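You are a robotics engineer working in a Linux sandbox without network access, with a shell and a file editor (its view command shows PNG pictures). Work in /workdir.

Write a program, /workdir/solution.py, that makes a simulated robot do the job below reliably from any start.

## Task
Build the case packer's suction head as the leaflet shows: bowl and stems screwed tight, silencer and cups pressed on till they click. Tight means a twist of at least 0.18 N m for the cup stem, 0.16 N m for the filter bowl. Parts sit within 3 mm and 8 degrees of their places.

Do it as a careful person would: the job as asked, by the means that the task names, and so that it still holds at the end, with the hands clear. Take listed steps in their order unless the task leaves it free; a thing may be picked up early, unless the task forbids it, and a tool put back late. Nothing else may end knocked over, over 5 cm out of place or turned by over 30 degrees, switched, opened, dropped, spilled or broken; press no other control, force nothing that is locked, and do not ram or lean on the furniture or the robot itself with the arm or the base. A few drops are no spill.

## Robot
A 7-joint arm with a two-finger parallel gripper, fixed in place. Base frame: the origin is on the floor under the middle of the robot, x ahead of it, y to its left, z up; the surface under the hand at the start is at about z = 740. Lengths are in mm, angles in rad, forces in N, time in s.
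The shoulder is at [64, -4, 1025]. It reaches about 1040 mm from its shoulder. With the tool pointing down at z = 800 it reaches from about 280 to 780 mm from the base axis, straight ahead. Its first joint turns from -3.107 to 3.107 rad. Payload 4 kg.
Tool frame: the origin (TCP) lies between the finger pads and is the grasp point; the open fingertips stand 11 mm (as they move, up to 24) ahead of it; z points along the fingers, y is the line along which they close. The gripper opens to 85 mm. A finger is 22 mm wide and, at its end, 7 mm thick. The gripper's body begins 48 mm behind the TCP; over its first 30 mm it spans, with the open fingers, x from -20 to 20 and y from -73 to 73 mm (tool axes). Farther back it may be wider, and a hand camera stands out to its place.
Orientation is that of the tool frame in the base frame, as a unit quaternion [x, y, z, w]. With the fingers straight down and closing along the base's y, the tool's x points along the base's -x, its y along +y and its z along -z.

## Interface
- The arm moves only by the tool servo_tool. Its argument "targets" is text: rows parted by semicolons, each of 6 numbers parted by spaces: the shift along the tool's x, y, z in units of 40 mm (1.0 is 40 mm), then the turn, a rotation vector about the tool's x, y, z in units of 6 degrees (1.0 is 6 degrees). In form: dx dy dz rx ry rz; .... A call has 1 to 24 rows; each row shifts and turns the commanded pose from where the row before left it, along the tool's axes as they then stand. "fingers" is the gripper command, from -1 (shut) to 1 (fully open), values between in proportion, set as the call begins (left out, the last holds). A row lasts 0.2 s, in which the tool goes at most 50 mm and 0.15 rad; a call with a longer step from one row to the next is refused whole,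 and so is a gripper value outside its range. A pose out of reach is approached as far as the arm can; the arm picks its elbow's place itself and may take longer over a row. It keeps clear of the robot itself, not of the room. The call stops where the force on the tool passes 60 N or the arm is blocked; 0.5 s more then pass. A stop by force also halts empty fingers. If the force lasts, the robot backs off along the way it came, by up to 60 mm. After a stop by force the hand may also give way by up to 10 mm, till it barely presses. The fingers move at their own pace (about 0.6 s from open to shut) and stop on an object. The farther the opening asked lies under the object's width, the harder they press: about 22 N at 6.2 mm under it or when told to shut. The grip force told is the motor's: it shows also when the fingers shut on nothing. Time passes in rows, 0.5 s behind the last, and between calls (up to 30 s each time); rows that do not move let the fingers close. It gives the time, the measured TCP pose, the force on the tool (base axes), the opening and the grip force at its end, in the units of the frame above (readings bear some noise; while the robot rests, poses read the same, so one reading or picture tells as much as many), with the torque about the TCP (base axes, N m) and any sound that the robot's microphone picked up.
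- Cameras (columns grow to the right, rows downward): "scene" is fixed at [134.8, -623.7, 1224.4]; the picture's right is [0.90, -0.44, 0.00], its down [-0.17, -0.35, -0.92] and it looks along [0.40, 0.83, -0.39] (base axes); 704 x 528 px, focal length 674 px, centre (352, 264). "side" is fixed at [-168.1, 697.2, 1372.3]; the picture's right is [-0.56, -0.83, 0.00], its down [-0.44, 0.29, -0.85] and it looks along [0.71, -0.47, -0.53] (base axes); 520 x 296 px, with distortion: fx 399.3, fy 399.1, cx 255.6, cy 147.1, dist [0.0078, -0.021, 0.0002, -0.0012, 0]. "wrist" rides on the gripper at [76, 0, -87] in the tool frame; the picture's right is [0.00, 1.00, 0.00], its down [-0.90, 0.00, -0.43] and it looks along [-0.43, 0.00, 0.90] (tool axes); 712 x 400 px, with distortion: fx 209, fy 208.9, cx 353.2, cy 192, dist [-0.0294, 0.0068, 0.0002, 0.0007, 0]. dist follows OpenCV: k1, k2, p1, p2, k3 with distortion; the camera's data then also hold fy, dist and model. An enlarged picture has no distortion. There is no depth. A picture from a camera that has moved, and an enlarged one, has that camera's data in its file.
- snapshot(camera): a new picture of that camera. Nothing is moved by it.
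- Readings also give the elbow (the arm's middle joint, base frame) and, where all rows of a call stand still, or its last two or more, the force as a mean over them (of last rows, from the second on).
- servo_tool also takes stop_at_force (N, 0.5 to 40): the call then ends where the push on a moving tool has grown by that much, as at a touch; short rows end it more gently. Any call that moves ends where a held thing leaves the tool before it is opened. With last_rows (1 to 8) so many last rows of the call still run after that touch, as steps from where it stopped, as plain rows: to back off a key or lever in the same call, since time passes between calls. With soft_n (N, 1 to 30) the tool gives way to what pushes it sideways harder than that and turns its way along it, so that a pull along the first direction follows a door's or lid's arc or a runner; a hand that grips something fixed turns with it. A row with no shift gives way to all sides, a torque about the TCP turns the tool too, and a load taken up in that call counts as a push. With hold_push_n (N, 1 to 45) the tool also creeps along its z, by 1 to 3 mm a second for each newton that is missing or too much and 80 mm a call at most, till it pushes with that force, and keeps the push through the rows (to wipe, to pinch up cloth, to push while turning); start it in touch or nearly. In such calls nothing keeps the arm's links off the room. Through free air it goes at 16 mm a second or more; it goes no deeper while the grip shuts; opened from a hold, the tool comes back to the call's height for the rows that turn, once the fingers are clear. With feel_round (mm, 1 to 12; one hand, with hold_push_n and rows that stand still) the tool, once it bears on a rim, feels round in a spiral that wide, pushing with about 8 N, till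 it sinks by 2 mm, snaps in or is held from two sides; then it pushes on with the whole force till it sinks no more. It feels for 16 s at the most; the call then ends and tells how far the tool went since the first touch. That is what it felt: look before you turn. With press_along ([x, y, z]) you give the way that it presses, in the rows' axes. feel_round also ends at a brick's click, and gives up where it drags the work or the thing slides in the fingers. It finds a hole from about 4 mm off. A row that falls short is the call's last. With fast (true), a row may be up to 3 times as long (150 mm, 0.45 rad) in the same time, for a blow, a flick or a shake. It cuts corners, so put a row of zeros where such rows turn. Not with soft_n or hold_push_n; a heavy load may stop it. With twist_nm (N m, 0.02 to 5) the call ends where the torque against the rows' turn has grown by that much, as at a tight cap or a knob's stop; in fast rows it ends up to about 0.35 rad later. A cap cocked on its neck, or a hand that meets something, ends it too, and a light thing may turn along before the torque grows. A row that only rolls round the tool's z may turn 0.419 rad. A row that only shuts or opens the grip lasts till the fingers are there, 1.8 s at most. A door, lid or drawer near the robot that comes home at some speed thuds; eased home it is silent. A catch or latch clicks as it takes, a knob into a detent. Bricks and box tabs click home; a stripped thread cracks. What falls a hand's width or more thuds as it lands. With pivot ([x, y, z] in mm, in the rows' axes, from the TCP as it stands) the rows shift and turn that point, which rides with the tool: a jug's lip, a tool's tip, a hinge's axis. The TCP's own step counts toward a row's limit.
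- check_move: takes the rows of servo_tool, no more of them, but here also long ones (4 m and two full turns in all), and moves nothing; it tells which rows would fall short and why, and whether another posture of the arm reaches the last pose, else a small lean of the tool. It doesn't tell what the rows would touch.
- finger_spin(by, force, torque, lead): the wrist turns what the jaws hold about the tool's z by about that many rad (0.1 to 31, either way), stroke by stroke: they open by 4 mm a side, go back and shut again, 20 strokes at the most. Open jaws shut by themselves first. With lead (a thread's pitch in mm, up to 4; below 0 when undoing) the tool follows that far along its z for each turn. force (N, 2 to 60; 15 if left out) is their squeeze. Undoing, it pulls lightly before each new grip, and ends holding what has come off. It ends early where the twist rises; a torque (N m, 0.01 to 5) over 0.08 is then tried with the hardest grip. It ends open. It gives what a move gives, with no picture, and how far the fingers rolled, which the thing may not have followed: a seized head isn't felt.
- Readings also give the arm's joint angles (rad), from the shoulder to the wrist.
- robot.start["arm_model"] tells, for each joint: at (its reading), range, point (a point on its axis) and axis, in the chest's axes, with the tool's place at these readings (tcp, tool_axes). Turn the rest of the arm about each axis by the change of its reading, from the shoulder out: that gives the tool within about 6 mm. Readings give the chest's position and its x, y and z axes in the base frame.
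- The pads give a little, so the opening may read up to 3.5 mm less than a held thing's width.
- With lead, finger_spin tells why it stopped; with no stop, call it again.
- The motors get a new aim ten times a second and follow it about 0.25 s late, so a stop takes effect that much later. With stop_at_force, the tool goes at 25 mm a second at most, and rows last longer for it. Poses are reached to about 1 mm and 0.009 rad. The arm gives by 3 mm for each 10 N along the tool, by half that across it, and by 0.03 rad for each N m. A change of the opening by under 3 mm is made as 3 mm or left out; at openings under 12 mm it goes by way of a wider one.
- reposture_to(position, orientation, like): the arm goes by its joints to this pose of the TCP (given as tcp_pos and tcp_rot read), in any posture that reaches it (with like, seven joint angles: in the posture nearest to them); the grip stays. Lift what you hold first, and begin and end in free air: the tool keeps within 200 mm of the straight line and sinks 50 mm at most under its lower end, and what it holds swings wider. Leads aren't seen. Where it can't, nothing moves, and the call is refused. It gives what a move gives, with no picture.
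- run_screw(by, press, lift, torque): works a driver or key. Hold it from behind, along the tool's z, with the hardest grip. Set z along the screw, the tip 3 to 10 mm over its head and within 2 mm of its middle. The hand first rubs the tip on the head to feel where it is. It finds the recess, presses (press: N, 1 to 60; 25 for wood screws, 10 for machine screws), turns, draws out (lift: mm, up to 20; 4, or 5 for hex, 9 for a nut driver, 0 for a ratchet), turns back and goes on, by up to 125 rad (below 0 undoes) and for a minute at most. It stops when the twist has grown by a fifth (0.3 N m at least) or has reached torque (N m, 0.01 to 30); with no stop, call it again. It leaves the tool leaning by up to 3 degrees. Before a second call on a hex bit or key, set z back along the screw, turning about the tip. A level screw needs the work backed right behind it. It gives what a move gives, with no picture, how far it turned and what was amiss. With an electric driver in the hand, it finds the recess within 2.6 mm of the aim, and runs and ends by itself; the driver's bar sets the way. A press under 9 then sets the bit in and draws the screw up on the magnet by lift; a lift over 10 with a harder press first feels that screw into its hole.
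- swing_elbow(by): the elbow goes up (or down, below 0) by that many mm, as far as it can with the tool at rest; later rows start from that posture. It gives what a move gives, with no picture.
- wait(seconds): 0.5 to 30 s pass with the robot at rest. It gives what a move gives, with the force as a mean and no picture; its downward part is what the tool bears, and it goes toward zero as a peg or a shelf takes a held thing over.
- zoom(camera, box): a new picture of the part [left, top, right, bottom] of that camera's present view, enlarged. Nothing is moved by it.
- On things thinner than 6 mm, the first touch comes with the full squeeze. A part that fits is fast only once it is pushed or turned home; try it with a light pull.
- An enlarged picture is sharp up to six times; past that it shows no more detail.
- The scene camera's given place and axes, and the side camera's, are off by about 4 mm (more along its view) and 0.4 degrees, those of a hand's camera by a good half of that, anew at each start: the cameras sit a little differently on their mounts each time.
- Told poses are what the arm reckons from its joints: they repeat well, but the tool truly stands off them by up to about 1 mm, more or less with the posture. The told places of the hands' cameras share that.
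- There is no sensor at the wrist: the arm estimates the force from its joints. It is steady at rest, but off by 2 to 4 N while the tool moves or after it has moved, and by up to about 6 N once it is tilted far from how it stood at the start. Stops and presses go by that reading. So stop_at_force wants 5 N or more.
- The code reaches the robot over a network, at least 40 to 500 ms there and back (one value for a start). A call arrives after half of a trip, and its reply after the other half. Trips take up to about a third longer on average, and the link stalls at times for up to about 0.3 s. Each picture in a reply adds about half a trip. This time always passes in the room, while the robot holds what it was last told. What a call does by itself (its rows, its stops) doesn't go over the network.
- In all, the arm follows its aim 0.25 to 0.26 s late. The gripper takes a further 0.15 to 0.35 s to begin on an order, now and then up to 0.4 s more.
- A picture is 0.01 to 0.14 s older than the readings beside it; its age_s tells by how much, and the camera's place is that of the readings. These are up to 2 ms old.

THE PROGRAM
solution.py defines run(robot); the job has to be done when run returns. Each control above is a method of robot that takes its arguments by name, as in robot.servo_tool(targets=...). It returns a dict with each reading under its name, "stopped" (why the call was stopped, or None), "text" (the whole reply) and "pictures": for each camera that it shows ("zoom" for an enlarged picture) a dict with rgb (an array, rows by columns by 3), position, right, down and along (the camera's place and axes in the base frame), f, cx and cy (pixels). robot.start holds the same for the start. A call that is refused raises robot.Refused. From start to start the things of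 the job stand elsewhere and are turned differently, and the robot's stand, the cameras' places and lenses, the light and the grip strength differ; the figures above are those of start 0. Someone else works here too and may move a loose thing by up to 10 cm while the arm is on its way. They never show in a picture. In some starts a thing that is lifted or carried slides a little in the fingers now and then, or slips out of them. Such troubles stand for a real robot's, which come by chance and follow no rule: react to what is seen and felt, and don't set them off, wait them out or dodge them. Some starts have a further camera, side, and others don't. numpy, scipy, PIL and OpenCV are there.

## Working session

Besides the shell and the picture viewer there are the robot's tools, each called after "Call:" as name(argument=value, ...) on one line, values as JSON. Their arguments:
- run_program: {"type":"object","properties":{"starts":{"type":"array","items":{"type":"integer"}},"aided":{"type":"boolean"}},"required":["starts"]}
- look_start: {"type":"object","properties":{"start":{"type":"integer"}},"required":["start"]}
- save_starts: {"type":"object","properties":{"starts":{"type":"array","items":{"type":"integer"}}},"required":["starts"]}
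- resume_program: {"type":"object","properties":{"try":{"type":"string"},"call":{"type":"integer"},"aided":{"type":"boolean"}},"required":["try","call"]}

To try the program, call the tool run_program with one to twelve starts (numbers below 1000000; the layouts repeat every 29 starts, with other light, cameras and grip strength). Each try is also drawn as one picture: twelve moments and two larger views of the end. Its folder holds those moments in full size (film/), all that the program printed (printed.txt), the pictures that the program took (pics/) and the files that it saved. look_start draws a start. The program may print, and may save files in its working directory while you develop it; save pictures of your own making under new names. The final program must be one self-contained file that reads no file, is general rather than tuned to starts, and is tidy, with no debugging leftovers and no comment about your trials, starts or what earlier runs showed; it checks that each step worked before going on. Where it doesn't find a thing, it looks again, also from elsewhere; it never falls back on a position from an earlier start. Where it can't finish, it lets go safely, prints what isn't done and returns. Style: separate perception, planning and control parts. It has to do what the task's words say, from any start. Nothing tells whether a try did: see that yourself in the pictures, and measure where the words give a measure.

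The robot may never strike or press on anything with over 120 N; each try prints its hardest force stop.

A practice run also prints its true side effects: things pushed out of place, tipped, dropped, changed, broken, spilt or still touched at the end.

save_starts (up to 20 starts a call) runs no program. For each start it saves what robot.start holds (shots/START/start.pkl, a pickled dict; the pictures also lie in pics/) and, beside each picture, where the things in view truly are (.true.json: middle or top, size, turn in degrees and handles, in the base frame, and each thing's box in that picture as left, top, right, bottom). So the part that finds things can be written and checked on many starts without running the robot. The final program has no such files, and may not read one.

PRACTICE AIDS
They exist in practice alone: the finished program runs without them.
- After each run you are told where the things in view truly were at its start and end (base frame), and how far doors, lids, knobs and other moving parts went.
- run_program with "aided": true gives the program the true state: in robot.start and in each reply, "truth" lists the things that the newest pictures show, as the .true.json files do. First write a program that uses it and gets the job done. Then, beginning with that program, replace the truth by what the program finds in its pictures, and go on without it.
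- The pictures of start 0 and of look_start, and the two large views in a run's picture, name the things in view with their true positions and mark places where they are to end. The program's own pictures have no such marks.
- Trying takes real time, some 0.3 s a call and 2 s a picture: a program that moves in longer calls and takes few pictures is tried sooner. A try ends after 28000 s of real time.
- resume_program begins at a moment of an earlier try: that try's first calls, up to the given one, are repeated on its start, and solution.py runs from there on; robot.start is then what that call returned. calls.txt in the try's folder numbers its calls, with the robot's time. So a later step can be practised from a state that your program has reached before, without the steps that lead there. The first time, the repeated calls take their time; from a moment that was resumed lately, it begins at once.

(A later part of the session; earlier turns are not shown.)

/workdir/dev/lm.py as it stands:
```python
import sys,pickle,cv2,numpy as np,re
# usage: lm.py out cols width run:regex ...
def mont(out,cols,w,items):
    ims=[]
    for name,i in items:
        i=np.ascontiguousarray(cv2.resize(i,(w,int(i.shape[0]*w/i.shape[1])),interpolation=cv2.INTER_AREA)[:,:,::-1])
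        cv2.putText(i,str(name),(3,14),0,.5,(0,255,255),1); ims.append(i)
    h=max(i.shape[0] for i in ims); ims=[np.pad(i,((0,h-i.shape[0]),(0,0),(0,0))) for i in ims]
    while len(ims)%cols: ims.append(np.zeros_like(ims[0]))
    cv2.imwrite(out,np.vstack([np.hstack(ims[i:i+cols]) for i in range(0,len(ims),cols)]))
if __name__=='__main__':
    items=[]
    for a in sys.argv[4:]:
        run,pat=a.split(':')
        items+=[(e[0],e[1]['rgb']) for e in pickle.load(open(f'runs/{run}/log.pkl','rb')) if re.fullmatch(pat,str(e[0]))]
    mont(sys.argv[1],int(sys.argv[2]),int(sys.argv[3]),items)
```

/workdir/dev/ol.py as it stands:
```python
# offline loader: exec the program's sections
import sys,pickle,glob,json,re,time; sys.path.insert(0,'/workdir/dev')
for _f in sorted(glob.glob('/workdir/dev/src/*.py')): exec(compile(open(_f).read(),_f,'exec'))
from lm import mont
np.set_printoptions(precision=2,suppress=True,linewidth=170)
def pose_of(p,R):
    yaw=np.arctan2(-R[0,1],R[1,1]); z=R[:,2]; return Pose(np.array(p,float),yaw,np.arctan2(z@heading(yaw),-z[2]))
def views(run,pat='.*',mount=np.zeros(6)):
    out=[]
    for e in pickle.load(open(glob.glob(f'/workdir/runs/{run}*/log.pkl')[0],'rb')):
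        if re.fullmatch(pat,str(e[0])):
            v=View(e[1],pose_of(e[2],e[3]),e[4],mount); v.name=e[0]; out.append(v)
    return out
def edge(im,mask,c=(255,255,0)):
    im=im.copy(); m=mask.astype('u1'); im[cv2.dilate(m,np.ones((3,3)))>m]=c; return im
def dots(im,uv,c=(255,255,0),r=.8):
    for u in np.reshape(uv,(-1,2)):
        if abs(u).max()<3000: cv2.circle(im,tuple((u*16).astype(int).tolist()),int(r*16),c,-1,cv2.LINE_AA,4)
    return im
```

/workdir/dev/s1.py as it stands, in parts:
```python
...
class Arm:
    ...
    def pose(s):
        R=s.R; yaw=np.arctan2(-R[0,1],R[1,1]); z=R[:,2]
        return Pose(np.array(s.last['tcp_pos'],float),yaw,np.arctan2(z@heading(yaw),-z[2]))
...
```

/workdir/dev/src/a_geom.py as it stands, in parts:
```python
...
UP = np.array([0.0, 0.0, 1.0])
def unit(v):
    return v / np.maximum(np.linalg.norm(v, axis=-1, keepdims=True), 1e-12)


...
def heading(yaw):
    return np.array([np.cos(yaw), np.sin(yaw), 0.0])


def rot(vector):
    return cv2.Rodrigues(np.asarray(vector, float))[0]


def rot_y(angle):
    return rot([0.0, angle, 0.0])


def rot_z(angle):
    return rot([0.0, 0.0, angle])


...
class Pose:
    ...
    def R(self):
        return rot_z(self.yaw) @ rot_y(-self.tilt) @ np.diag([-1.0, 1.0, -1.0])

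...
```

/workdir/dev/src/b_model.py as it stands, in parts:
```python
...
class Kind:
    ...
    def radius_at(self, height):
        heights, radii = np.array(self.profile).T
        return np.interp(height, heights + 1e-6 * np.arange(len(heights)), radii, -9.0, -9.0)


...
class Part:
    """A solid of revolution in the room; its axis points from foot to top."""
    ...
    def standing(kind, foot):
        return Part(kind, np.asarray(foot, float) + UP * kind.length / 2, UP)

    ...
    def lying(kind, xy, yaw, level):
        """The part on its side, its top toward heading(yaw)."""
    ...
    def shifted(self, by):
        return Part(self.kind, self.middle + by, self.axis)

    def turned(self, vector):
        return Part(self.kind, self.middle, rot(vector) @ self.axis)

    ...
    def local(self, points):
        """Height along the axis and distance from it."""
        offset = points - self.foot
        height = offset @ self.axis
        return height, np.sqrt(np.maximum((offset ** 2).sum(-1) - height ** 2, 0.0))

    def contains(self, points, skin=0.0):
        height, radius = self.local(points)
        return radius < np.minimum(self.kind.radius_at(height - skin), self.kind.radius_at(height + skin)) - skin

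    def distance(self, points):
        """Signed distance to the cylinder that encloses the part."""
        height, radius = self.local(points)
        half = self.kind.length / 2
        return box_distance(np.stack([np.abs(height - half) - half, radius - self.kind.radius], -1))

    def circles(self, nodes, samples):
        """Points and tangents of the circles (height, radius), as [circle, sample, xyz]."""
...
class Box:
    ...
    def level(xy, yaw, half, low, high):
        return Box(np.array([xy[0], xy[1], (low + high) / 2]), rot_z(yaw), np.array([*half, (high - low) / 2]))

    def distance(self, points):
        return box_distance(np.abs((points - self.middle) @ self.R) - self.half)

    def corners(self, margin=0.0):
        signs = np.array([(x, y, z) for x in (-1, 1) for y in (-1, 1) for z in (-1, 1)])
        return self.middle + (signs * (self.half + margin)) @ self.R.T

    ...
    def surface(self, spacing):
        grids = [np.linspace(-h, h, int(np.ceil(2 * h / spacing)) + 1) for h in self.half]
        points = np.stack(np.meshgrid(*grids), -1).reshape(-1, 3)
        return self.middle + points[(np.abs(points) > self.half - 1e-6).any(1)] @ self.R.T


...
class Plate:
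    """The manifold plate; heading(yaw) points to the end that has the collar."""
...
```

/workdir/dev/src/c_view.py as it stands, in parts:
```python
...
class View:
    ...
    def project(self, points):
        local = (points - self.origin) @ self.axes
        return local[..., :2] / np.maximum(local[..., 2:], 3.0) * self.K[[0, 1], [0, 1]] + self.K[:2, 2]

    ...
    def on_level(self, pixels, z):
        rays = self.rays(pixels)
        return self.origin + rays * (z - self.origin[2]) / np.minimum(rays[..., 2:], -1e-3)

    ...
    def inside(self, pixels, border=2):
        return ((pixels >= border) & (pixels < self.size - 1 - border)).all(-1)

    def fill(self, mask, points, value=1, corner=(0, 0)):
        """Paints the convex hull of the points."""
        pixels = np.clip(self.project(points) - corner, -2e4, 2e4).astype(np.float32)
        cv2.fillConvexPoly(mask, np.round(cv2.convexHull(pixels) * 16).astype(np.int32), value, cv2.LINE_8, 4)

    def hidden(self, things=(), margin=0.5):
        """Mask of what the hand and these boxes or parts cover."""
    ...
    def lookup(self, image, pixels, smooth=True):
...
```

View /tmp/a.png

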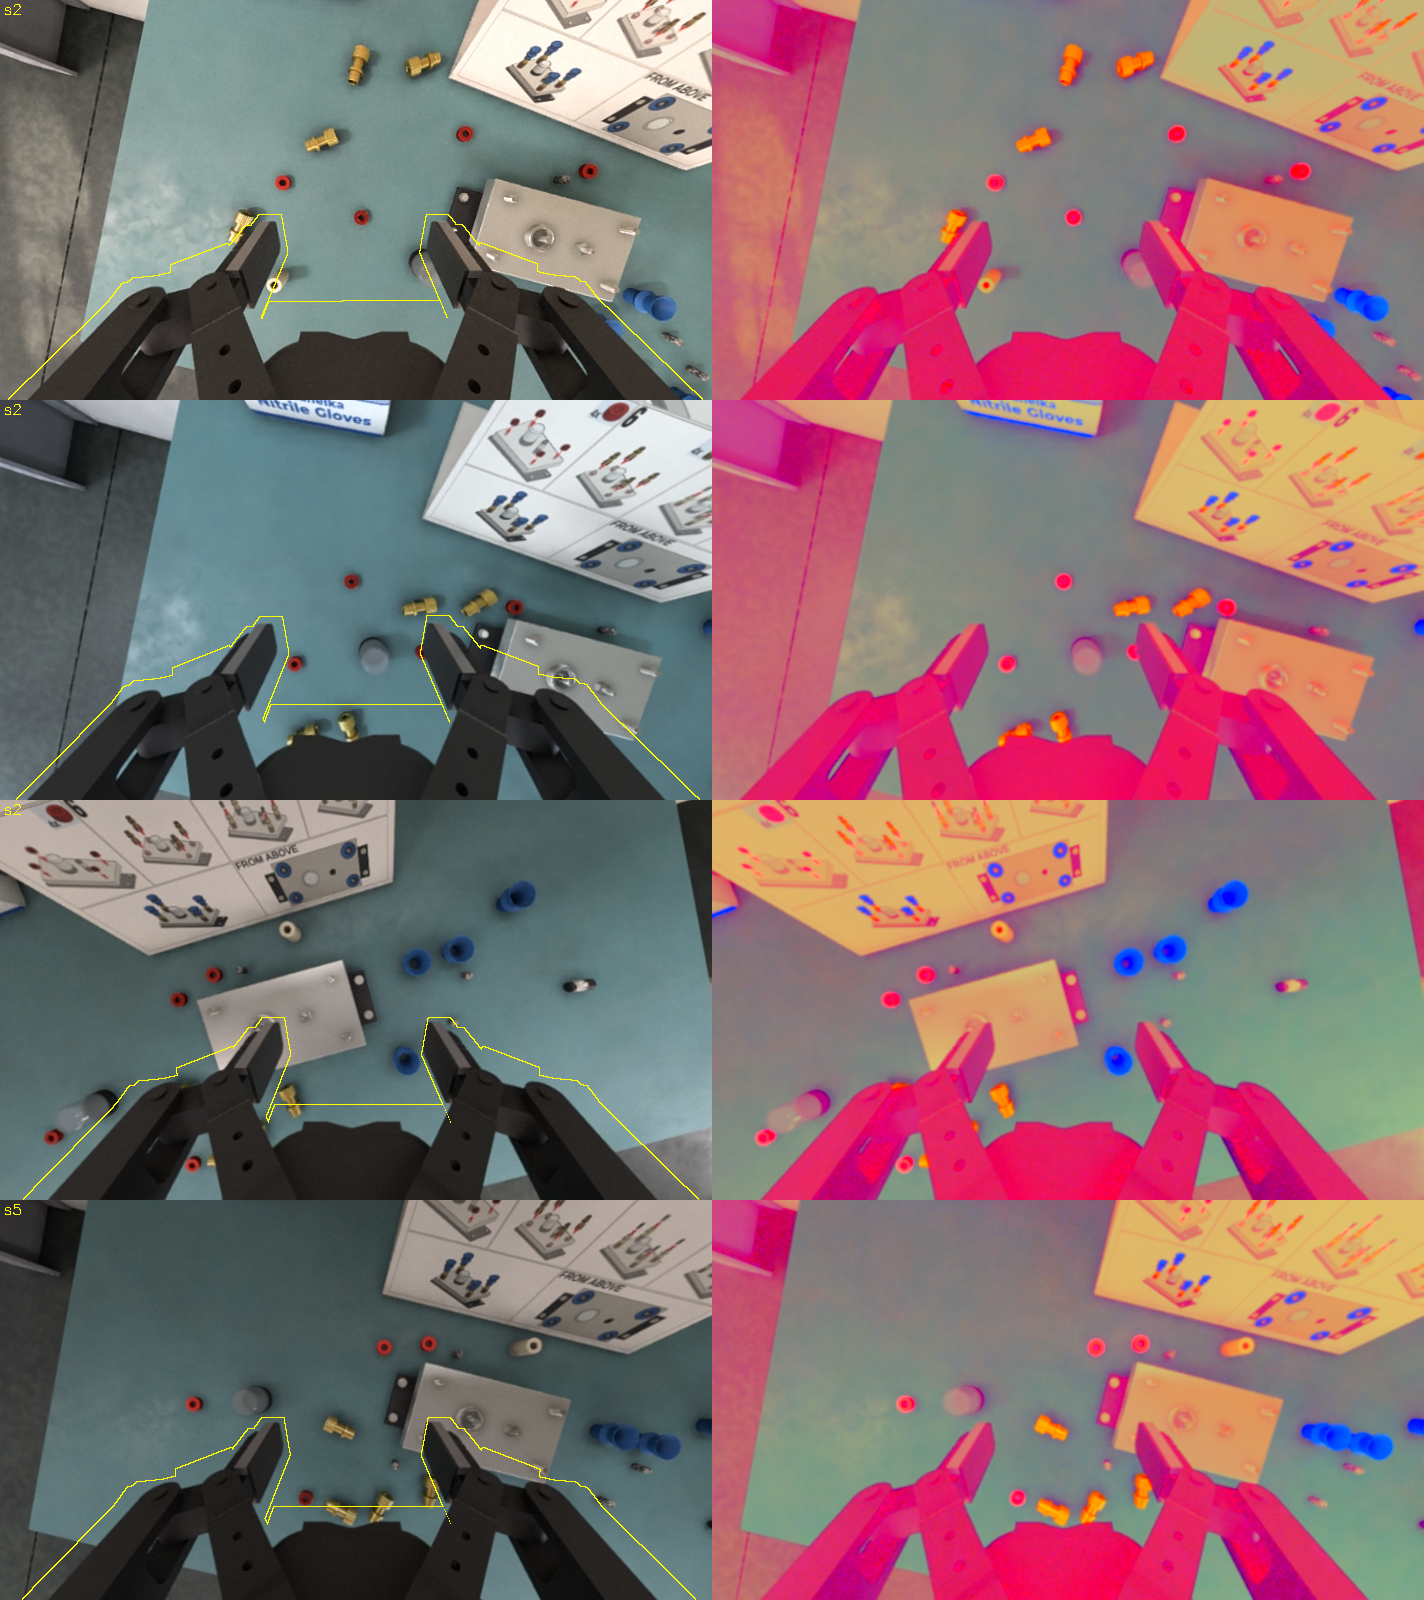

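```bash
cd /workdir; cat > dev/src/d_edges.py <<'EOF'
def outline(part, view):
    """Points and tangents of the part's silhouette, creases and rims that face the camera."""
    kind = part.kind
    points, tangents = (a.reshape(-1, 3) for a in part.circles(kind.profile + kind.rims, 56))
    on_rim = np.arange(len(points)) >= 56 * len(kind.profile)
    eye_height, eye_radius = part.local(view.origin)
    toward = unit(view.origin - part.at(eye_height))
    sideways = np.cross(part.axis, toward)
    limbs = []
    for (h0, r0), (h1, r1) in zip(kind.profile, kind.profile[1:]):
        slope = (r1 - r0) / max(h1 - h0, 1e-6)
        cosine = (r0 + slope * (eye_height - h0)) / max(eye_radius, 1e-6)
        if h1 - h0 > 2 and abs(cosine) < 1:
            for side in (-1, 1):
                radial = cosine * toward + side * np.sqrt(1 - cosine ** 2) * sideways
                limbs += [(part.at(h) + (r0 + slope * (h - h0)) * radial, unit(part.axis + slope * radial))
                          for h in np.arange(h0 + 0.8, h1 - 0.5, 1.3)]
    if limbs:
        limb_points, limb_tangents = np.array(limbs).transpose(1, 0, 2)
        points, tangents = np.vstack([points, limb_points]), np.vstack([tangents, limb_tangents])
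        on_rim = np.r_[on_rim, np.zeros(len(limbs), bool)]
    steps = np.geomspace(0.6, 70, 40)[:, None]
    rays = unit(view.origin - points)[:, None]
    seen = ~part.contains(points[:, None] + steps * rays, 0.05).any(1)
    silhouette = ~part.contains(points[:, None] - steps * rays, 0.05).any(1)
    height, radius = part.local(points)
    sharp = np.zeros(len(points), bool)
    for h, r in sharp_nodes(kind):
        sharp |= (np.abs(height - h) < 1e-3) & (np.abs(radius - r) < 1e-3)
    keep = seen & (silhouette | on_rim | sharp)
    return points[keep], tangents[keep], silhouette[keep]


def sharp_nodes(kind):
    """The profile's nodes at which the surface bends outward by much."""
    nodes = np.array([(0, 0), *kind.profile, (kind.length, 0)], float)
    direction = np.arctan2(*np.diff(nodes, axis=0).T)
    return [node for node, bend in zip(kind.profile, np.diff(direction)) if bend > 1.0]


class Edges:
    """Strength of a view's edges across given directions, from 0 to 1."""

    def __init__(self, view, blur=0.0):
        self.view = view
        tone = cv2.GaussianBlur(view.tone, (0, 0), blur) if blur > 0.3 else view.tone
        gx, gy = (cv2.Sobel(tone, cv2.CV_32F, *order) / 8 for order in ((1, 0), (0, 1)))
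        self.tensor = np.dstack([(gx * gx).sum(2), (gx * gy).sum(2), (gy * gy).sum(2)])
        grain = np.sqrt(np.median(self.tensor[..., 0] + self.tensor[..., 2]))
        self.middling = 2 * grain + 0.12 / np.hypot(1.0, blur / 1.3)

    def gradient(self, pixels, normals):
        xx, xy, yy = np.moveaxis(self.view.lookup(self.tensor, pixels), -1, 0)
        nx, ny = np.moveaxis(normals, -1, 0)
        over = np.maximum(xx * nx * nx + 2 * xy * nx * ny + yy * ny * ny, 0.0)
        return np.maximum(np.sqrt(over) - np.sqrt(np.maximum(xx + yy - over, 0.0)), 0.0)

    def strength(self, pixels, normals):
        gradient = self.gradient(pixels, normals)
        return gradient / (gradient + self.middling)

    def nearest(self, pixels, normals, reach):
        """Offset along each normal of the best edge within reach, and its strength."""
        offsets = np.arange(-np.ceil(reach) - 1, np.ceil(reach) + 1.1, 0.5)
        profile = self.gradient(pixels[:, None] + offsets[:, None] * normals[:, None], normals[:, None])
        left, mid, right = profile[:, :-2], profile[:, 1:-1], profile[:, 2:]
        peaks = np.where((mid >= left) & (mid > right), mid / (mid + self.middling), 0.0)
        best = np.arange(len(pixels)), np.argmax(peaks * np.exp(-0.5 * (offsets[1:-1] / reach) ** 2), 1)
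        curvature = np.minimum(left[best] - 2 * mid[best] + right[best], -1e-6)
        return offsets[1:-1][best[1]] + 0.25 * np.clip((left[best] - right[best]) / curvature, -2, 2), peaks[best]


def image_normals(view, points, tangents):
    pixels = view.project(points)
    along = unit(view.project(points + 0.05 * tangents) - pixels)
    return pixels, np.stack([-along[:, 1], along[:, 0]], 1)


def in_sight(view, pixels, hidden):
    return view.inside(pixels, 4) & (view.lookup(hidden.view(np.uint8), pixels, False) == 0)


@dataclass
class Fit:
    part: Part
    match: float        # share of the outline in sight that lies on edges of the picture
    seen: float         # share of the outline that is in sight


def fit_part(view, part, freedoms, hidden):
    """Moves the part till its outline lies on the picture's edges.

    Each freedom is (shift, turn, span): the motion for one unit, which should move the outline by
    about a millimetre, and how many units are searched either way.
    """
    shifts, turns, spans = (np.array(column, float) for column in zip(*freedoms))
    scale = view.scale(part.middle)

    def moved(points, amounts):
        return part.middle + amounts @ shifts + (points - part.middle) @ rot(amounts @ turns).T

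    def visible():
        points, tangents, silhouette = outline(part, view)
        pixels, normals = image_normals(view, points, tangents)
        keep = in_sight(view, pixels, hidden)
        return points[keep], pixels[keep], normals[keep], np.where(silhouette, 1.0, 0.6)[keep], keep.mean()

    for step, reach in ((max(spans.max() / 9, 0.6), spans), (0.5, np.minimum(spans, 2.0))):
        points, pixels, normals, weights, seen = visible()
        if len(points) < 20:
            return Fit(part, 0.0, seen)
        thin = slice(None, None, len(points) // 120 + 1)
        motion = np.stack([view.project(moved(points[thin], one)) - pixels[thin] for one in np.eye(len(spans))])
        grid = np.stack(np.meshgrid(*[step * np.arange(-(r // step), r // step + 1) for r in reach]), -1)
        grid = grid.reshape(-1, len(spans))
        strength = Edges(view, 0.4 * step * scale).strength(
            pixels[thin] + np.tensordot(grid, motion, 1), normals[thin])
        score = strength @ weights[thin] / weights[thin].sum() - 0.03 * ((grid / spans) ** 2).sum(1)
        best = grid[np.argmax(score)]
        part = part.shifted(best @ shifts).turned(best @ turns)
    edges = Edges(view)
    for reach in (0.7, 0.4, 0.3):
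        points, pixels, normals, weights, seen = visible()
        if len(points) < 20:
            return Fit(part, 0.0, seen)
        offsets, strength = edges.nearest(pixels, normals, max(reach * scale, 1.5))
        motion = np.stack([((view.project(moved(points, 0.1 * one)) - pixels) * normals).sum(1) / 0.1
                           for one in np.eye(len(spans))], 1)
        trust = weights * strength ** 2 / scale
        best = least_squares(lambda x: np.r_[trust * (motion @ x - offsets), 0.15 * x], np.zeros(len(spans)),
                             loss="soft_l1", f_scale=0.08).x
        part = part.shifted(best @ shifts).turned(best @ turns)
    on_edge = (strength > 0.4) & (np.abs(motion @ best - offsets) < max(0.4 * scale, 1.2))
    return Fit(part, on_edge @ weights / weights.sum(), seen)


STILL = np.zeros(3)


def fit_resting(view, part, span, hidden):
    """Refines the place of a part that rests on a level surface."""
    freedoms = [(heading(0.0), STILL, span), (heading(np.pi / 2), STILL, span)]
    if part.lies:
        freedoms.append((STILL, UP / 20, 0.8 * span))
    return fit_part(view, part, freedoms, hidden)


def fit_held(view, part, span=8.0):
    """Refines the place of a part between the pads, where it may have slid or swung."""
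    x, y, z = view.pose.R.T
    return fit_part(view, part, [(x, STILL, span), (z, STILL, span), (STILL, y / 20, span), (y, STILL, 0.4)],
                    view.hidden(margin=0.3))


EOF
cat > dev/t4.py <<'EOF'
exec(open('dev/ol.py').read())
M=np.array([1.2,.2,-2,0,0,0.])
exec(open('/tmp/mount0.py').read())
items=[]
def show(v,f):
    P,T,S=outline(f.part,v); im=dots(v.rgb.copy(),v.project(P[S])); dots(im,v.project(P[~S]),(0,255,0))
    items.append((v.name,im)); print(v.name,f.part.middle,round(np.degrees(f.part.yaw),1),round(f.match,2),round(f.seen,2))
S=lambda k,x,y:Part.standing(k,[x,y,740])
for run,n,p in [('005','element_hover',S(ELEMENT,416,195)),('005','bowl_hover',None),('005','ring_hover',S(RING,485,349)),('006','stem_hover',None),('006','strainer_hover',S(STRAINER,495,246)),('006','cup_hover',S(CUP,454,76)),('006','silencer_hover',None)]:
    for v in views(run,n,M):
        k={'bowl':BOWL,'stem':STEM,'silencer':SILENCER}.get(n.split('_')[0])
        if k:
            c=v.pose.p+v.pose.R[:,2]*(755-v.pose.p[2])/v.pose.R[2,2]
            p=S(k,*c[:2]) if abs(v.pose.tilt)<.1 else Part.lying(k,c+(-heading(v.pose.yaw))*(k.length/2-15),v.pose.yaw+np.pi,740)
        t=time.time(); f=fit_resting(v,p,7,v.hidden()); show(v,f); print('   ',f.part.middle-p.middle,round(time.time()-t,2))
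mont('/tmp/a.png',3,660,items)
EOF
cd dev; python3 m2.py | tail -5; cd ..; echo "" > /tmp/mount0.py
```

```text
2 0.41329541184403235
{'L': 111.56, 'W': 65.52, 'sx': 87.79, 'sy': 43.05, 'sh': 17.92, 'sr': 3.98, 'cx': 27.75, 'ch': 0.62, 'co': 17.36, 'ci': 14.75, 'nx': -36.11, 'nh': 19.89, 'nr': 2.98, 'ph': 19.34, 'pr': 3.96, 'x': 593.95, 'y': 201.28, 'z': 787.48, 'yaw': 157.35, 'ex': 1.24, 'ey': 0.2, 'ez': -2.02, 'rx': 0.33, 'ry': 1.84, 'rz': -0.02}
[[ 0.28  0.08  0.05 -0.09 -0.05  0.12  0.2   0.24  0.22 -0.57 -0.25 -0.29 -0.15 -0.09]
 [ 0.36 -0.02  0.03  0.07  0.14  0.   -0.15  0.01 -0.03 -0.6   0.07 -0.04  0.01 -0.1 ]
 [ 0.04 -0.05  0.09  0.04 -0.22 -0.2   0.41 -0.06 -0.    1.11 -0.05 -0.13  0.33 -0.13]]
```

```bash
cd /workdir; echo "M=np.array([1.24,.2,-2.02,.33,1.84,0])" > /tmp/mount0.py; python3 dev/t4.py
```

```text
element_hover [414.77 195.96 758.  ] 0.0 0.92 1.0
    [-1.23  0.96  0.  ] 0.17
bowl_hover [584.19 468.42 765.  ] 0.0 0.86 0.8
    [-6.87 -0.18  0.  ] 0.15
bowl_hover [587.78 468.49 765.  ] 0.0 0.85 0.73
    [-1.74 -0.51  0.  ] 0.16
ring_hover [483.83 350.5  744.  ] 0.0 0.87 1.0
    [-1.17  1.5   0.  ] 0.14
stem_hover [383.71 267.1  752.48] 54.8 0.88 0.99
    [-2.52 -0.04  0.  ] 0.35
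stem_hover [449.41 409.2  765.  ] 0.0 0.91 0.74
    [-0.76 -1.9   0.  ] 0.26
strainer_hover [493.4  247.99 749.5 ] 0.0 0.89 1.0
    [-1.6   1.99  0.  ] 0.2
cup_hover [453.42  77.29 759.5 ] 0.0 1.0 0.82
    [-0.58  1.29  0.  ] 0.19
silencer_hover [ 599.72 -166.6   749.  ] 42.9 0.79 1.0
    [-6.28 -5.39  0.  ] 0.24
silencer_hover [ 560.71 -280.53  760.  ] 0.0 0.77 1.0
    [0.71 0.57 0.  ] 0.2
```

View /tmp/a.png

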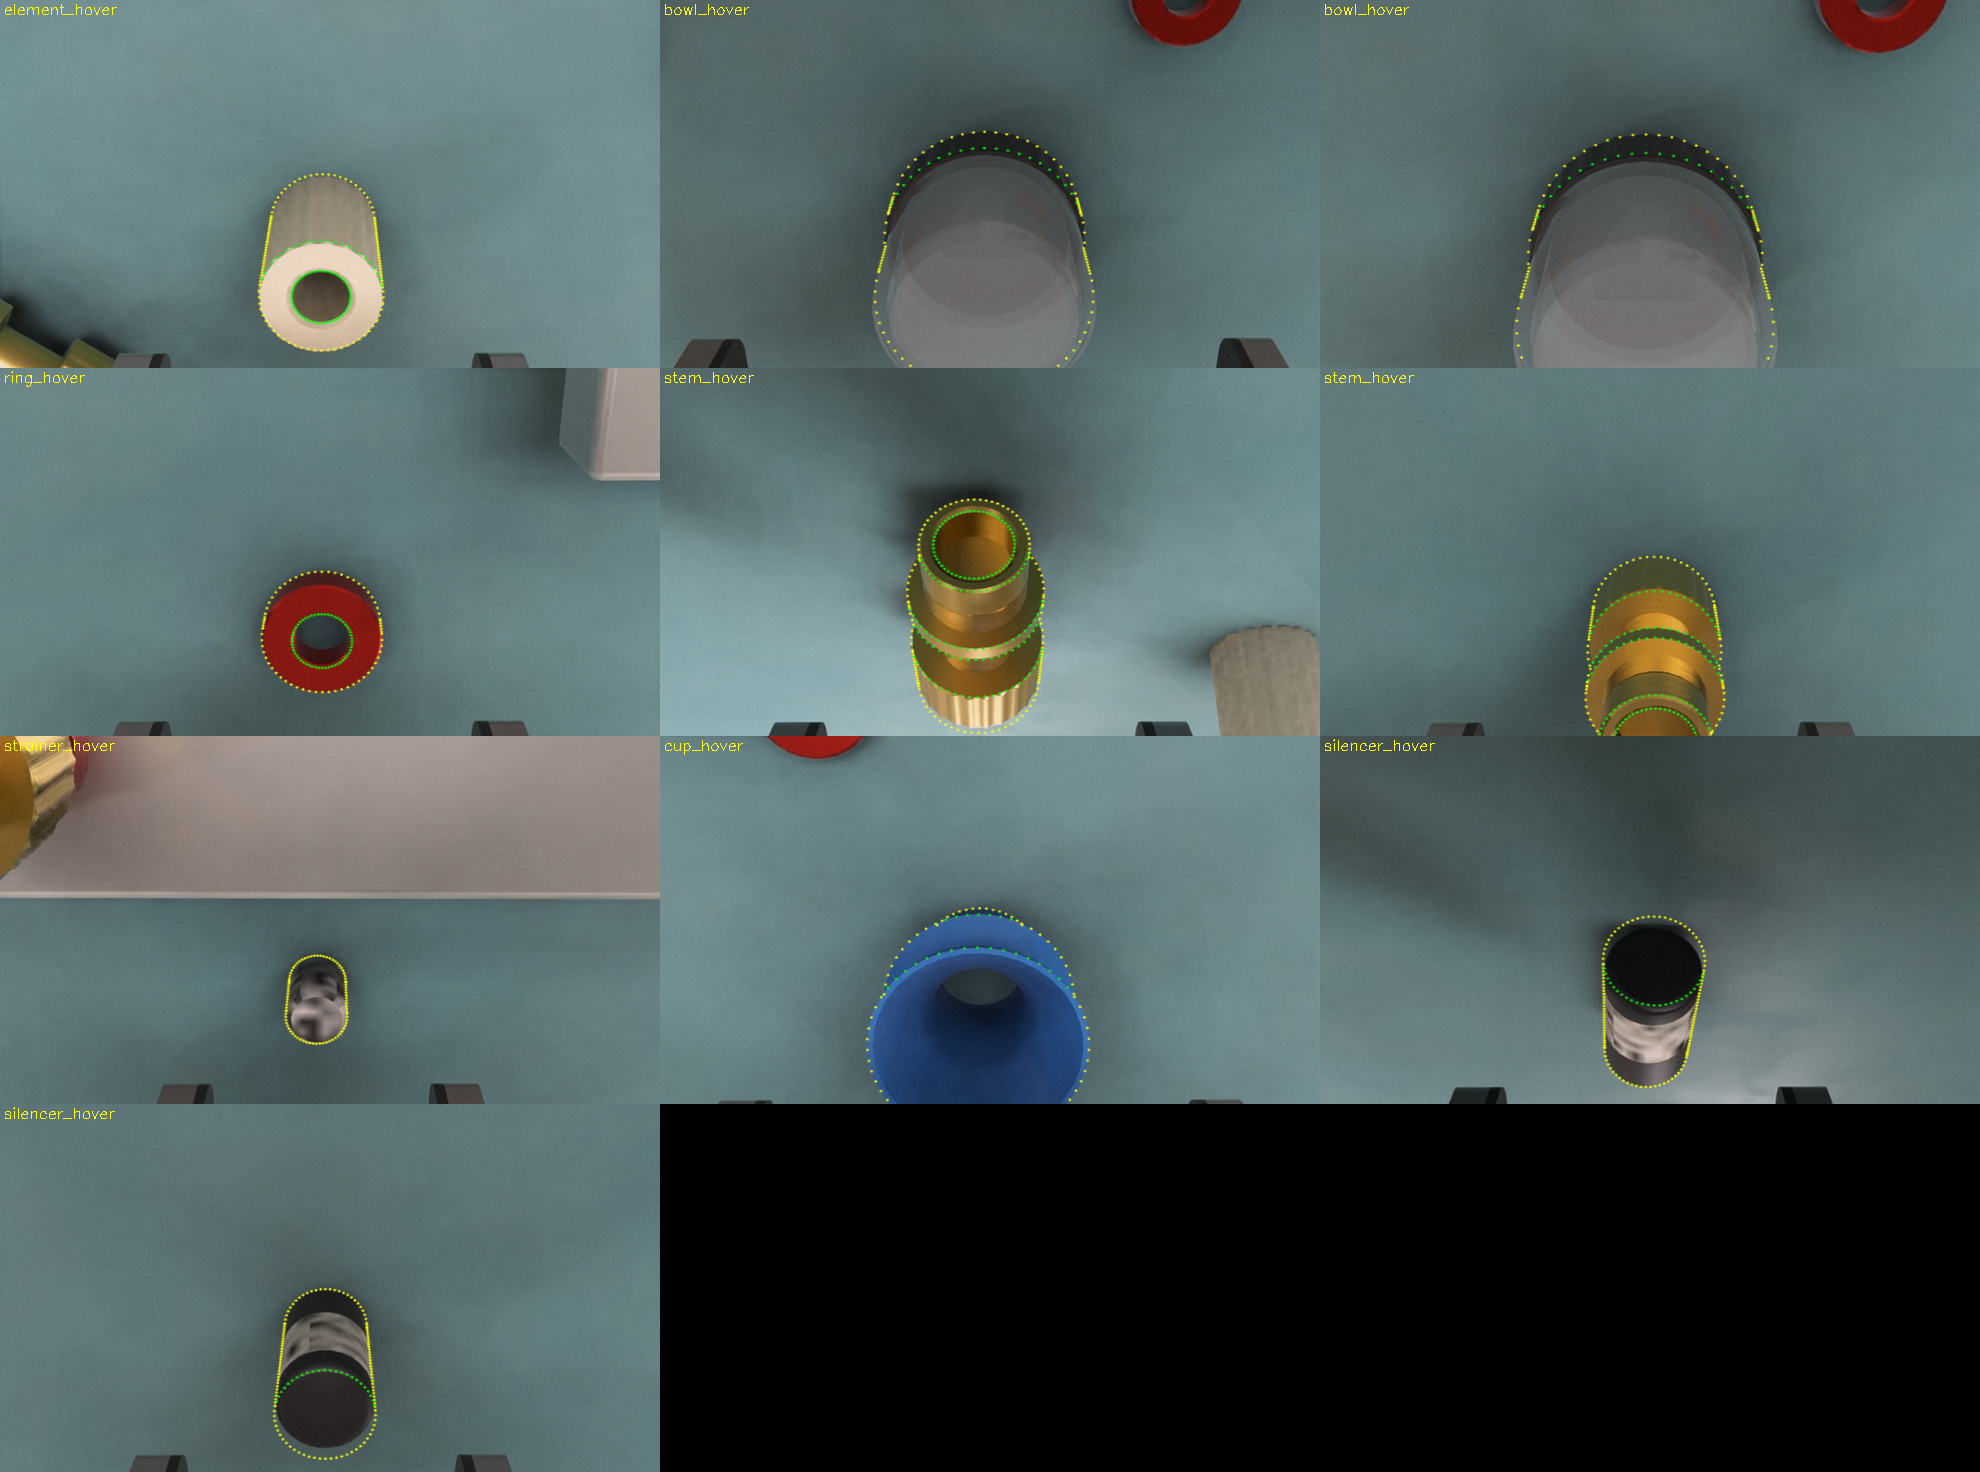

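```bash
cd /workdir; cat > dev/src/e_detect.py <<'EOF'
def ramp(value, low, high):
    return np.clip((value - low) / (high - low), 0.0, 1.0)


class Colours:
    """How much each pixel looks like the table or like one of the kit's colours, from 0 to 1."""

    def __init__(self, view):
        logs = np.log(cv2.GaussianBlur(view.rgb.astype(np.float32), (0, 0), 0.7) + 4)
        features = np.dstack([logs[..., 0] - logs[..., 1:].mean(2), logs[..., 2] - logs[..., 1], logs[..., 1] / 3])
        hand = view.hidden(margin=2.5) | (view.rgb.max(2) == 0)
        neutral = np.median(features[view.hidden(margin=-3.0)], axis=0)
        tinted = ~hand & (features[..., 0] < neutral[0] - 0.14) & (np.abs(features[..., 1] - neutral[1]) < 0.22)
        features -= np.median(features[tinted], axis=0) if tinted.any() else neutral - (0.35, 0, 0)
        plain = (np.abs(features[..., 0]) < 0.27) & (np.abs(features[..., 1]) < 0.14) & ~hand
        self.table = (1 - ramp(features[..., 0], 0.12, 0.2)) * plain
        coded = np.clip(np.where(plain[..., None], features, 0.0) * 200 + 128, 0, 255).astype(np.uint8)
        window = 2 * int(45 * view.scale(view.on_level(view.size / 2, TABLE_Z))) + 1
        warm, cool, light = np.moveaxis(features - (cv2.medianBlur(coded, min(window, 151)) - 128.0) / 200, 2, 0)
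        light = 3 * light
        red = ramp(warm, 0.55, 0.85) * ramp(cool, -0.5, -0.3)
        brass = ramp(-cool, 0.25, 0.42) * (1 - red)
        blue = ramp(cool, 0.15, 0.3) * ramp(-warm, 0.05, 0.25)
        uncoloured = 1 - np.maximum.reduce([red, brass, blue])
        grey = ramp(warm, 0.08, 0.2) * uncoloured
        self.share = {
            "red": red, "brass": brass, "blue": blue, "grey": grey,
            "pale": grey * ramp(light, -0.5, -0.1),
            "dark": np.maximum(ramp(-light, 0.8, 1.2), grey * ramp(-light, 0.2, 0.6)) * uncoloured,
            "clear": ramp(warm, 0.05, 0.13) * (1 - ramp(warm, 0.3, 0.45)) * (1 - ramp(light, 0.15, 0.45)) * uncoloured}
        self.something = np.maximum.reduce(list(self.share.values()))
        self.hand = hand


@dataclass
class Sighting:
    part: Part
    quality: float      # mean evidence over the part's silhouette, up to 1
    gain: float         # summed evidence
    pixels: tuple       # rows and columns of the silhouette


FAMILIES = (("red", (RING,)), ("brass", (STEM,)), ("blue", (CUP,)),
            ("something", (BOWL, ELEMENT, SILENCER, STRAINER)))


def resting_poses(kind, xy, level):
    """The ways the part can rest there, each with how much its evidence counts."""
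    standing = Part.standing(kind, (*xy, level))
    usually_lies = kind in (STEM, SILENCER)
    poses = [(standing, 0.92 if usually_lies else 1.0)]
    if not kind.reversible:
        poses.append((Part(kind, standing.middle, -UP), 0.85))
    turns = np.arange(0, np.pi if kind.reversible else 2 * np.pi, np.pi / 12)
    return poses + [(Part.lying(kind, xy, yaw, level), 1.0 if usually_lies else 0.85) for yaw in turns]


def paint(view, part, corner, size):
    """A patch of the view that holds the part's colour bands, numbered from 1."""
    kind, patch = part.kind, np.zeros((size, size), np.uint8)
    limits = [top for top, _ in kind.colours]
    nodes = sorted(list(kind.profile) + [(h, float(kind.radius_at(h))) for h in limits[:-1]
                                         if h not in dict(kind.profile)], key=lambda node: node[0])
    circles = part.circles(nodes, 16)[0]
    bands = list(range(len(nodes) - 1))
    for i in bands if part.local(view.origin)[0] > kind.length / 2 else bands[::-1]:
        band = int(np.searchsorted(limits, (nodes[i][0] + nodes[i + 1][0]) / 2 + 1e-6))
        view.fill(patch, circles[i:i + 2].reshape(-1, 3), min(band, len(limits) - 1) + 1, corner)
    return patch


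def best_sighting(view, evidence, kinds, blob, level):
    """The part and pose that explain most of what is left of a blob."""
    left, top, width, height = blob
    centre = np.array([left + width / 2, top + height / 2])
    best = None
    for kind in kinds:
        for rest, weight in resting_poses(kind, (0.0, 0.0), level):
            part = replace(rest, middle=view.on_level(centre, rest.middle[2]))
            ends = view.project(part.circles([(0, kind.radius), (kind.length, kind.radius)], 8)[0])
            reach = int(np.abs(ends - centre).max() * 1.1) + 2
            if reach > PATCH_BORDER:
                continue
            corner = np.floor(centre).astype(int) - reach
            patch = paint(view, part, corner, 2 * reach + 1)
            window = np.s_[top - reach + PATCH_BORDER:top + height + reach + PATCH_BORDER,
                           left - reach + PATCH_BORDER:left + width + reach + PATCH_BORDER]
            gain = sum(cv2.matchTemplate(evidence[colour][window], (patch == i + 1).astype(np.float32), cv2.TM_CCORR)
                       for i, (_, colour) in enumerate(kind.colours))
            _, peak, _, where = cv2.minMaxLoc(gain)
            if best is None or peak * weight > best.gain:
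                shift = np.array(where) + (left, top) - np.floor(centre).astype(int)
                rows, columns = np.nonzero(patch)
                best = Sighting(replace(part, middle=view.on_level(centre + shift, part.middle[2])),
                                peak / len(rows), peak * weight,
                                (rows + corner[1] + shift[1] + PATCH_BORDER, columns + corner[0] + shift[0] + PATCH_BORDER))
    return best


PATCH_BORDER = 90


def detect(view, colours, hidden, level=TABLE_Z):
    """The parts that a wide view shows at rest on that level, outside the hidden pixels."""
    def padded(image, value=0.0):
        return np.pad(image.astype(np.float32), PATCH_BORDER, constant_values=value)

    blind = padded(hidden, 1.0)
    free = np.where(hidden, 0.0, colours.something)
    evidence = {name: padded(np.where(hidden, -0.1, 1.3 * share + 0.7 * colours.something - 1), -0.1)
                for name, share in colours.share.items()}
    unexplained, found = padded(free), []
    for family, kinds in FAMILIES:
        share = colours.share.get(family, colours.something)
        left_over = unexplained[PATCH_BORDER:-PATCH_BORDER, PATCH_BORDER:-PATCH_BORDER]
        _, _, stats, _ = cv2.connectedComponentsWithStats((np.minimum(share, left_over) > 0.5).astype(np.uint8))
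        for *blob, area in stats[1:]:
            spot = view.on_level(np.add(blob[:2], np.divide(blob[2:], 2)), level)
            if not well_seen(view, spot) or not 45 < area / view.scale(spot) ** 2 < 14000:
                continue
            for _ in range(4):
                sighting = best_sighting(view, evidence, kinds, blob, level)
                if sighting is None or sighting.quality < 0.3:
                    break
                inside = np.zeros(blind.shape, np.uint8)
                inside[sighting.pixels] = 1
                near, around = (cv2.dilate(inside, np.ones((size, size), np.uint8)) > 0 for size in (5, 9))
                stands_out = family != "something" or unexplained[around & ~near].mean() < 0.4
                if stands_out and blind[sighting.pixels].mean() < 0.35:
                    found.append(sighting)
                unexplained[near] = 0.0
                for image in evidence.values():
                    image[near] = np.minimum(image[near], -0.1)
    return found


def well_seen(view, point):
    """Whether the point is near and steep enough under the camera to tell parts by."""
    offset = point - view.origin
    return np.linalg.norm(offset[:2]) < min(-1.25 * offset[2], 430.0)


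def merge_sightings(per_view, min_share=0.45):
    """The parts that most of the views that had their place in sight agree on."""
    pool = sorted(((s, view) for view, _, found in per_view for s in found), key=lambda e: -worth(*e))
    parts = []
    while pool:
        anchor = pool[0][0].part
        near = [np.linalg.norm((s.part.middle - anchor.middle)[:2]) < max(anchor.kind.radius, 14) for s, _ in pool]
        group = [entry for entry, close in zip(pool, near) if close]
        pool = [entry for entry, close in zip(pool, near) if not close]
        alike = max(([e for e in group if same_rest(e[0].part, s.part)] for s, _ in group),
                    key=lambda entries: sum(worth(*e) for e in entries))
        part = replace(alike[0][0].part, middle=np.average([s.part.middle for s, _ in alike], 0,
                                                           [worth(*e) ** 2 for e in alike]))
        saw = {id(view) for _, view in group}
        missed = sum(id(view) not in saw and shows(view, hidden, part) for view, hidden, _ in per_view)
        if len(saw) >= min_share * (len(saw) + missed):
            parts.append((sum(worth(*e) for e in alike), part))
    return [part for _, part in sorted(parts, key=lambda entry: -entry[0])]


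def worth(sighting, view):
    return sighting.quality * 400.0 / np.linalg.norm(sighting.part.middle - view.origin)


def same_rest(a, b):
    along = a.axis @ b.axis
    return a.kind is b.kind and (abs(along) if a.kind.reversible else along) > 0.8


def shows(view, hidden, part):
    """Whether the whole part would be in plain sight."""
    kind = part.kind
    pixels = view.project(part.circles([(0, kind.radius), (kind.length, kind.radius)], 8)[0].reshape(-1, 3))
    return well_seen(view, part.middle) and in_sight(view, pixels, hidden).all()


EOF
cat > dev/src/f_room.py <<'EOF'
MAP_CELL = 4.0
MAP_X, MAP_Y = np.arange(160.0, 1160.0, MAP_CELL), np.arange(-920.0, 920.0, MAP_CELL)


def free_map(looks, z):
    """For cells at that height: 1 where a view sees the table through them, -1 where none does, 0 out of sight."""
    cells = np.stack([*np.meshgrid(MAP_X, MAP_Y, indexing="ij"), np.full((len(MAP_X), len(MAP_Y)), z)], -1)
    free, seen = np.zeros(cells.shape[:2]), np.zeros(cells.shape[:2], bool)
    for view, colours in looks:
        pixels = view.project(cells)
        offset = cells - view.origin
        usable = in_sight(view, pixels, colours.hand) & (np.linalg.norm(offset[..., :2], axis=-1) < -1.7 * offset[..., 2])
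        free = np.maximum(free, usable * view.lookup(colours.table.astype(np.float32), pixels))
        seen |= usable
    return ((2 * free - 1) * seen).astype(np.float32)


def best_placement(image, template, yaws, allowed):
    """Where and how turned a template, a function of its own (x, y), matches a map best."""
    offsets = np.arange(-62, 63) * MAP_CELL
    grid = np.stack(np.meshgrid(offsets, offsets, indexing="ij"), -1)
    results = []
    for yaw in yaws:
        kernel = template(*np.moveaxis(grid @ rot_z(yaw)[:2, :2], -1, 0)).astype(np.float32)
        score = np.where(allowed, cv2.filter2D(image, -1, kernel, borderType=cv2.BORDER_CONSTANT), -np.inf)
        i, j = np.unravel_index(np.argmax(score), score.shape)
        results.append((score[i, j], yaw, np.array([MAP_X[i], MAP_Y[j]])))
    return max(results, key=lambda result: result[0])


def weighed(inside, outside):
    return (outside / outside.sum() - inside / inside.sum()) / 2


def find_plate(looks):
    """The plate to a few mm, either way round, or None."""
    def template(x, y):
        beyond = np.maximum(np.abs(x) - PLATE_HALF[0], np.abs(y) - PLATE_HALF[1])
        return weighed((beyond < 0) & (beyond > -24), (beyond > 0) & (beyond < 24))

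    within_reach = np.hypot(MAP_X[:, None], MAP_Y) < 850
    score, yaw, xy = best_placement(free_map(looks, PLATE_Z), template, np.radians(np.arange(0, 180, 3)), within_reach)
    return Plate(xy, yaw) if score > 0.6 else None


def find_leaflet(ground, plate):
    """The leaning board and its stand as boxes."""
    def template(x, y):
        beyond = np.maximum(-x, np.abs(y) - LEAFLET_HALF_WIDTH)
        return weighed((beyond < 0) & (x < 28), (beyond > 0) & (beyond < 28) & (x < 28))

    off_plate = np.hypot(MAP_X[:, None] - plate.xy[0], MAP_Y - plate.xy[1])
    score, yaw, xy = best_placement(ground, template, np.radians(np.arange(-50, 51, 1.5)),
                                    (off_plate > 100) & (off_plate < 450))
    if score < 0.5:
        return []
    foot, lean = np.array([*xy, TABLE_Z]), rot_z(yaw) @ rot_y(LEAFLET_LEAN)
    half = np.array([30.0, LEAFLET_HALF_WIDTH + 4, LEAFLET_HEIGHT / np.cos(LEAFLET_LEAN) / 2])
    return [Box(foot + lean @ (half * (1, 0, 1) - (3, 0, 0)), lean, half),
            Box.level(xy + 110 * heading(yaw)[:2], yaw, (110, half[1]), TABLE_Z, TABLE_Z + 12),
            Box.level(xy + 150 * heading(yaw)[:2], yaw, (70, half[1]), TABLE_Z, TABLE_Z + 160)]


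def find_clutter(ground, known):
    """Boxes round whatever else is large and stands on the table, and the table's outline."""
    top = cv2.morphologyEx((ground > 0.5).astype(np.uint8), cv2.MORPH_OPEN, np.ones((7, 7), np.uint8))
    _, labels, stats, _ = cv2.connectedComponentsWithStats(top)
    hull = cv2.convexHull(cv2.findNonZero((labels == 1 + np.argmax(stats[1:, 4])).astype(np.uint8)))
    taken = cv2.fillConvexPoly(np.zeros_like(top), hull, 1) & (ground < -0.5)
    cells = np.stack([*np.meshgrid(MAP_X, MAP_Y, indexing="ij"), np.full(ground.shape, TABLE_Z + 5)], -1)
    for box in known:
        taken &= box.distance(cells) > 45
    count, labels = cv2.connectedComponents(cv2.morphologyEx(taken, cv2.MORPH_OPEN, np.ones((17, 17), np.uint8)))
    boxes = []
    for label in range(1, count):
        region = (cv2.dilate((labels == label).astype(np.uint8), np.ones((13, 13), np.uint8)) & taken) > 0
        xy, size, degrees = cv2.minAreaRect(cells[region][:, :2].astype(np.float32))
        boxes.append(Box.level(xy, np.radians(degrees), np.divide(size, 2) + 5, TABLE_Z, TABLE_Z + 100))
    return boxes, np.ascontiguousarray(cells[hull[:, 0, 1], hull[:, 0, 0], :2], np.float32)


EOF
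cat > dev/t5.py <<'EOF'
exec(open('dev/ol.py').read())
items=[]
for run in sys.argv[1:]:
    t=time.time(); V=views(run,'s\d+'); looks=[(v,Colours(v)) for v in V]
    plate=find_plate(looks); ground=free_map(looks,TABLE_Z); leaf=find_leaflet(ground,plate); clut,hull=find_clutter(ground,plate.boxes+leaf)
    print(run,plate,[ (b.middle,b.half) for b in leaf[1:2]+clut],round(time.time()-t,1)); t=time.time()
    per=[]
    for v,c in looks:
        hid=c.hand|v.hidden(plate.boxes+plate.fittings+leaf+clut,4)
        off=np.zeros(hid.shape,'u1'); 
        per.append((v,hid,[s for s in detect(v,c,hid) if cv2.pointPolygonTest(hull,tuple(s.part.middle[:2]),True)>15]))
    parts=merge_sightings(per); print(round(time.time()-t,1),{k.name:sum(p.kind is k for p in parts) for k in KIT})
    for p in parts:
        if p.lies!=(p.kind in(STEM,SILENCER)) or p.axis[2]<-.7 or [q for q in parts if q.kind is p.kind].index(p)>=p.kind.count: print('  odd',p.kind.name,p.middle,p.axis)
    im=np.repeat((ground*100+128).astype('u1')[...,None],3,2); im=cv2.resize(im,None,fx=2,fy=2)
    px=lambda P:((np.array(P)[...,1::-1]-[MAP_Y[0],MAP_X[0]])/2+.5).astype('i4')
    for b in plate.boxes+leaf+clut: cv2.polylines(im,[cv2.convexHull(px(b.corners()))],True,(255,0,0))
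    cv2.polylines(im,[px(hull)],True,(0,255,0))
    for p in parts: cv2.line(im,px(p.foot),px(p.at(p.kind.length)),(255,0,255),2); cv2.putText(im,p.kind.name.split()[-1][:3],px(p.middle)+6,0,.4,(0,0,255))
    items.append((run,im))
    v,hid,f=per[2]; im=edge(v.rgb,hid)
    for s in f:
        m=np.zeros(np.add(hid.shape,2*PATCH_BORDER),bool); m[s.pixels]=1; im=edge(im,m[PATCH_BORDER:-PATCH_BORDER,PATCH_BORDER:-PATCH_BORDER],(255,0,255))
        cv2.putText(im,'%s %.2f'%(s.part.kind.name.split()[-1][:3],s.quality),v.project(s.part.middle).astype('i4')+8,0,.35,(255,255,255))
    items.append(('',im))
mont('/tmp/a.png',2,900,items)
EOF
python3 dev/t5.py 012_start1 012_start3 012_start5 012_start7
```

```text
012_start1 Plate(xy=array([640., -48.]), yaw=np.float64(1.5707963267948966)) [(array([921.98, -50.08, 746.  ]), array([110., 204.,   6.]))] 12.1
64.8 {'filter element': 2, 'filter bowl': 1, 'silencer': 1, 'spacer ring': 4, 'cup stem': 4, 'dust strainer': 5, 'suction cup': 4}
  odd filter element [936.17 522.67 758.  ] [0. 0. 1.]
  odd dust strainer [ 875.02 -273.12  746.  ] [1. 0. 0.]
012_start3 Plate(xy=array([ 600., -200.]), yaw=np.float64(1.5707963267948966)) [(array([ 905.58, -269.59,  746.  ]), array([110., 204.,   6.]))] 7.4
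44.2 {'filter element': 2, 'filter bowl': 1, 'silencer': 1, 'spacer ring': 4, 'cup stem': 4, 'dust strainer': 4, 'suction cup': 4}
  odd filter element [905.7  218.24 758.  ] [0. 0. 1.]
012_start5 Plate(xy=array([ 596., -200.]), yaw=np.float64(1.5707963267948966)) [(array([ 877.79, -150.72,  746.  ]), array([110., 204.,   6.]))] 5.2
36.6 {'filter element': 3, 'filter bowl': 1, 'silencer': 1, 'spacer ring': 4, 'cup stem': 4, 'dust strainer': 5, 'suction cup': 4}
  odd dust strainer [959.58  62.65 749.5 ] [0. 0. 1.]
  odd filter element [900.22 231.85 758.  ] [0. 0. 1.]
  odd filter element [891.06 272.67 751.8 ] [0. 1. 0.]
012_start7 Plate(xy=array([ 648., -148.]), yaw=np.float64(1.5707963267948966)) [(array([ 945.58, -173.59,  746.  ]), array([110., 204.,   6.]))] 6.0
61.3 {'filter element': 1, 'filter bowl': 1, 'silencer': 1, 'spacer ring': 4, 'cup stem': 4, 'dust strainer': 6, 'suction cup': 4}
  odd dust strainer [953.6  220.06 749.5 ] [0. 0. 1.]
  odd dust strainer [936.52 357.5  746.  ] [0. 1. 0.]/workdir/dev/t5.py:4: SyntaxWarning: invalid escape sequence '\d'
  t=time.time(); V=views(run,'s\d+'); looks=[(v,Colours(v)) for v in V]
```

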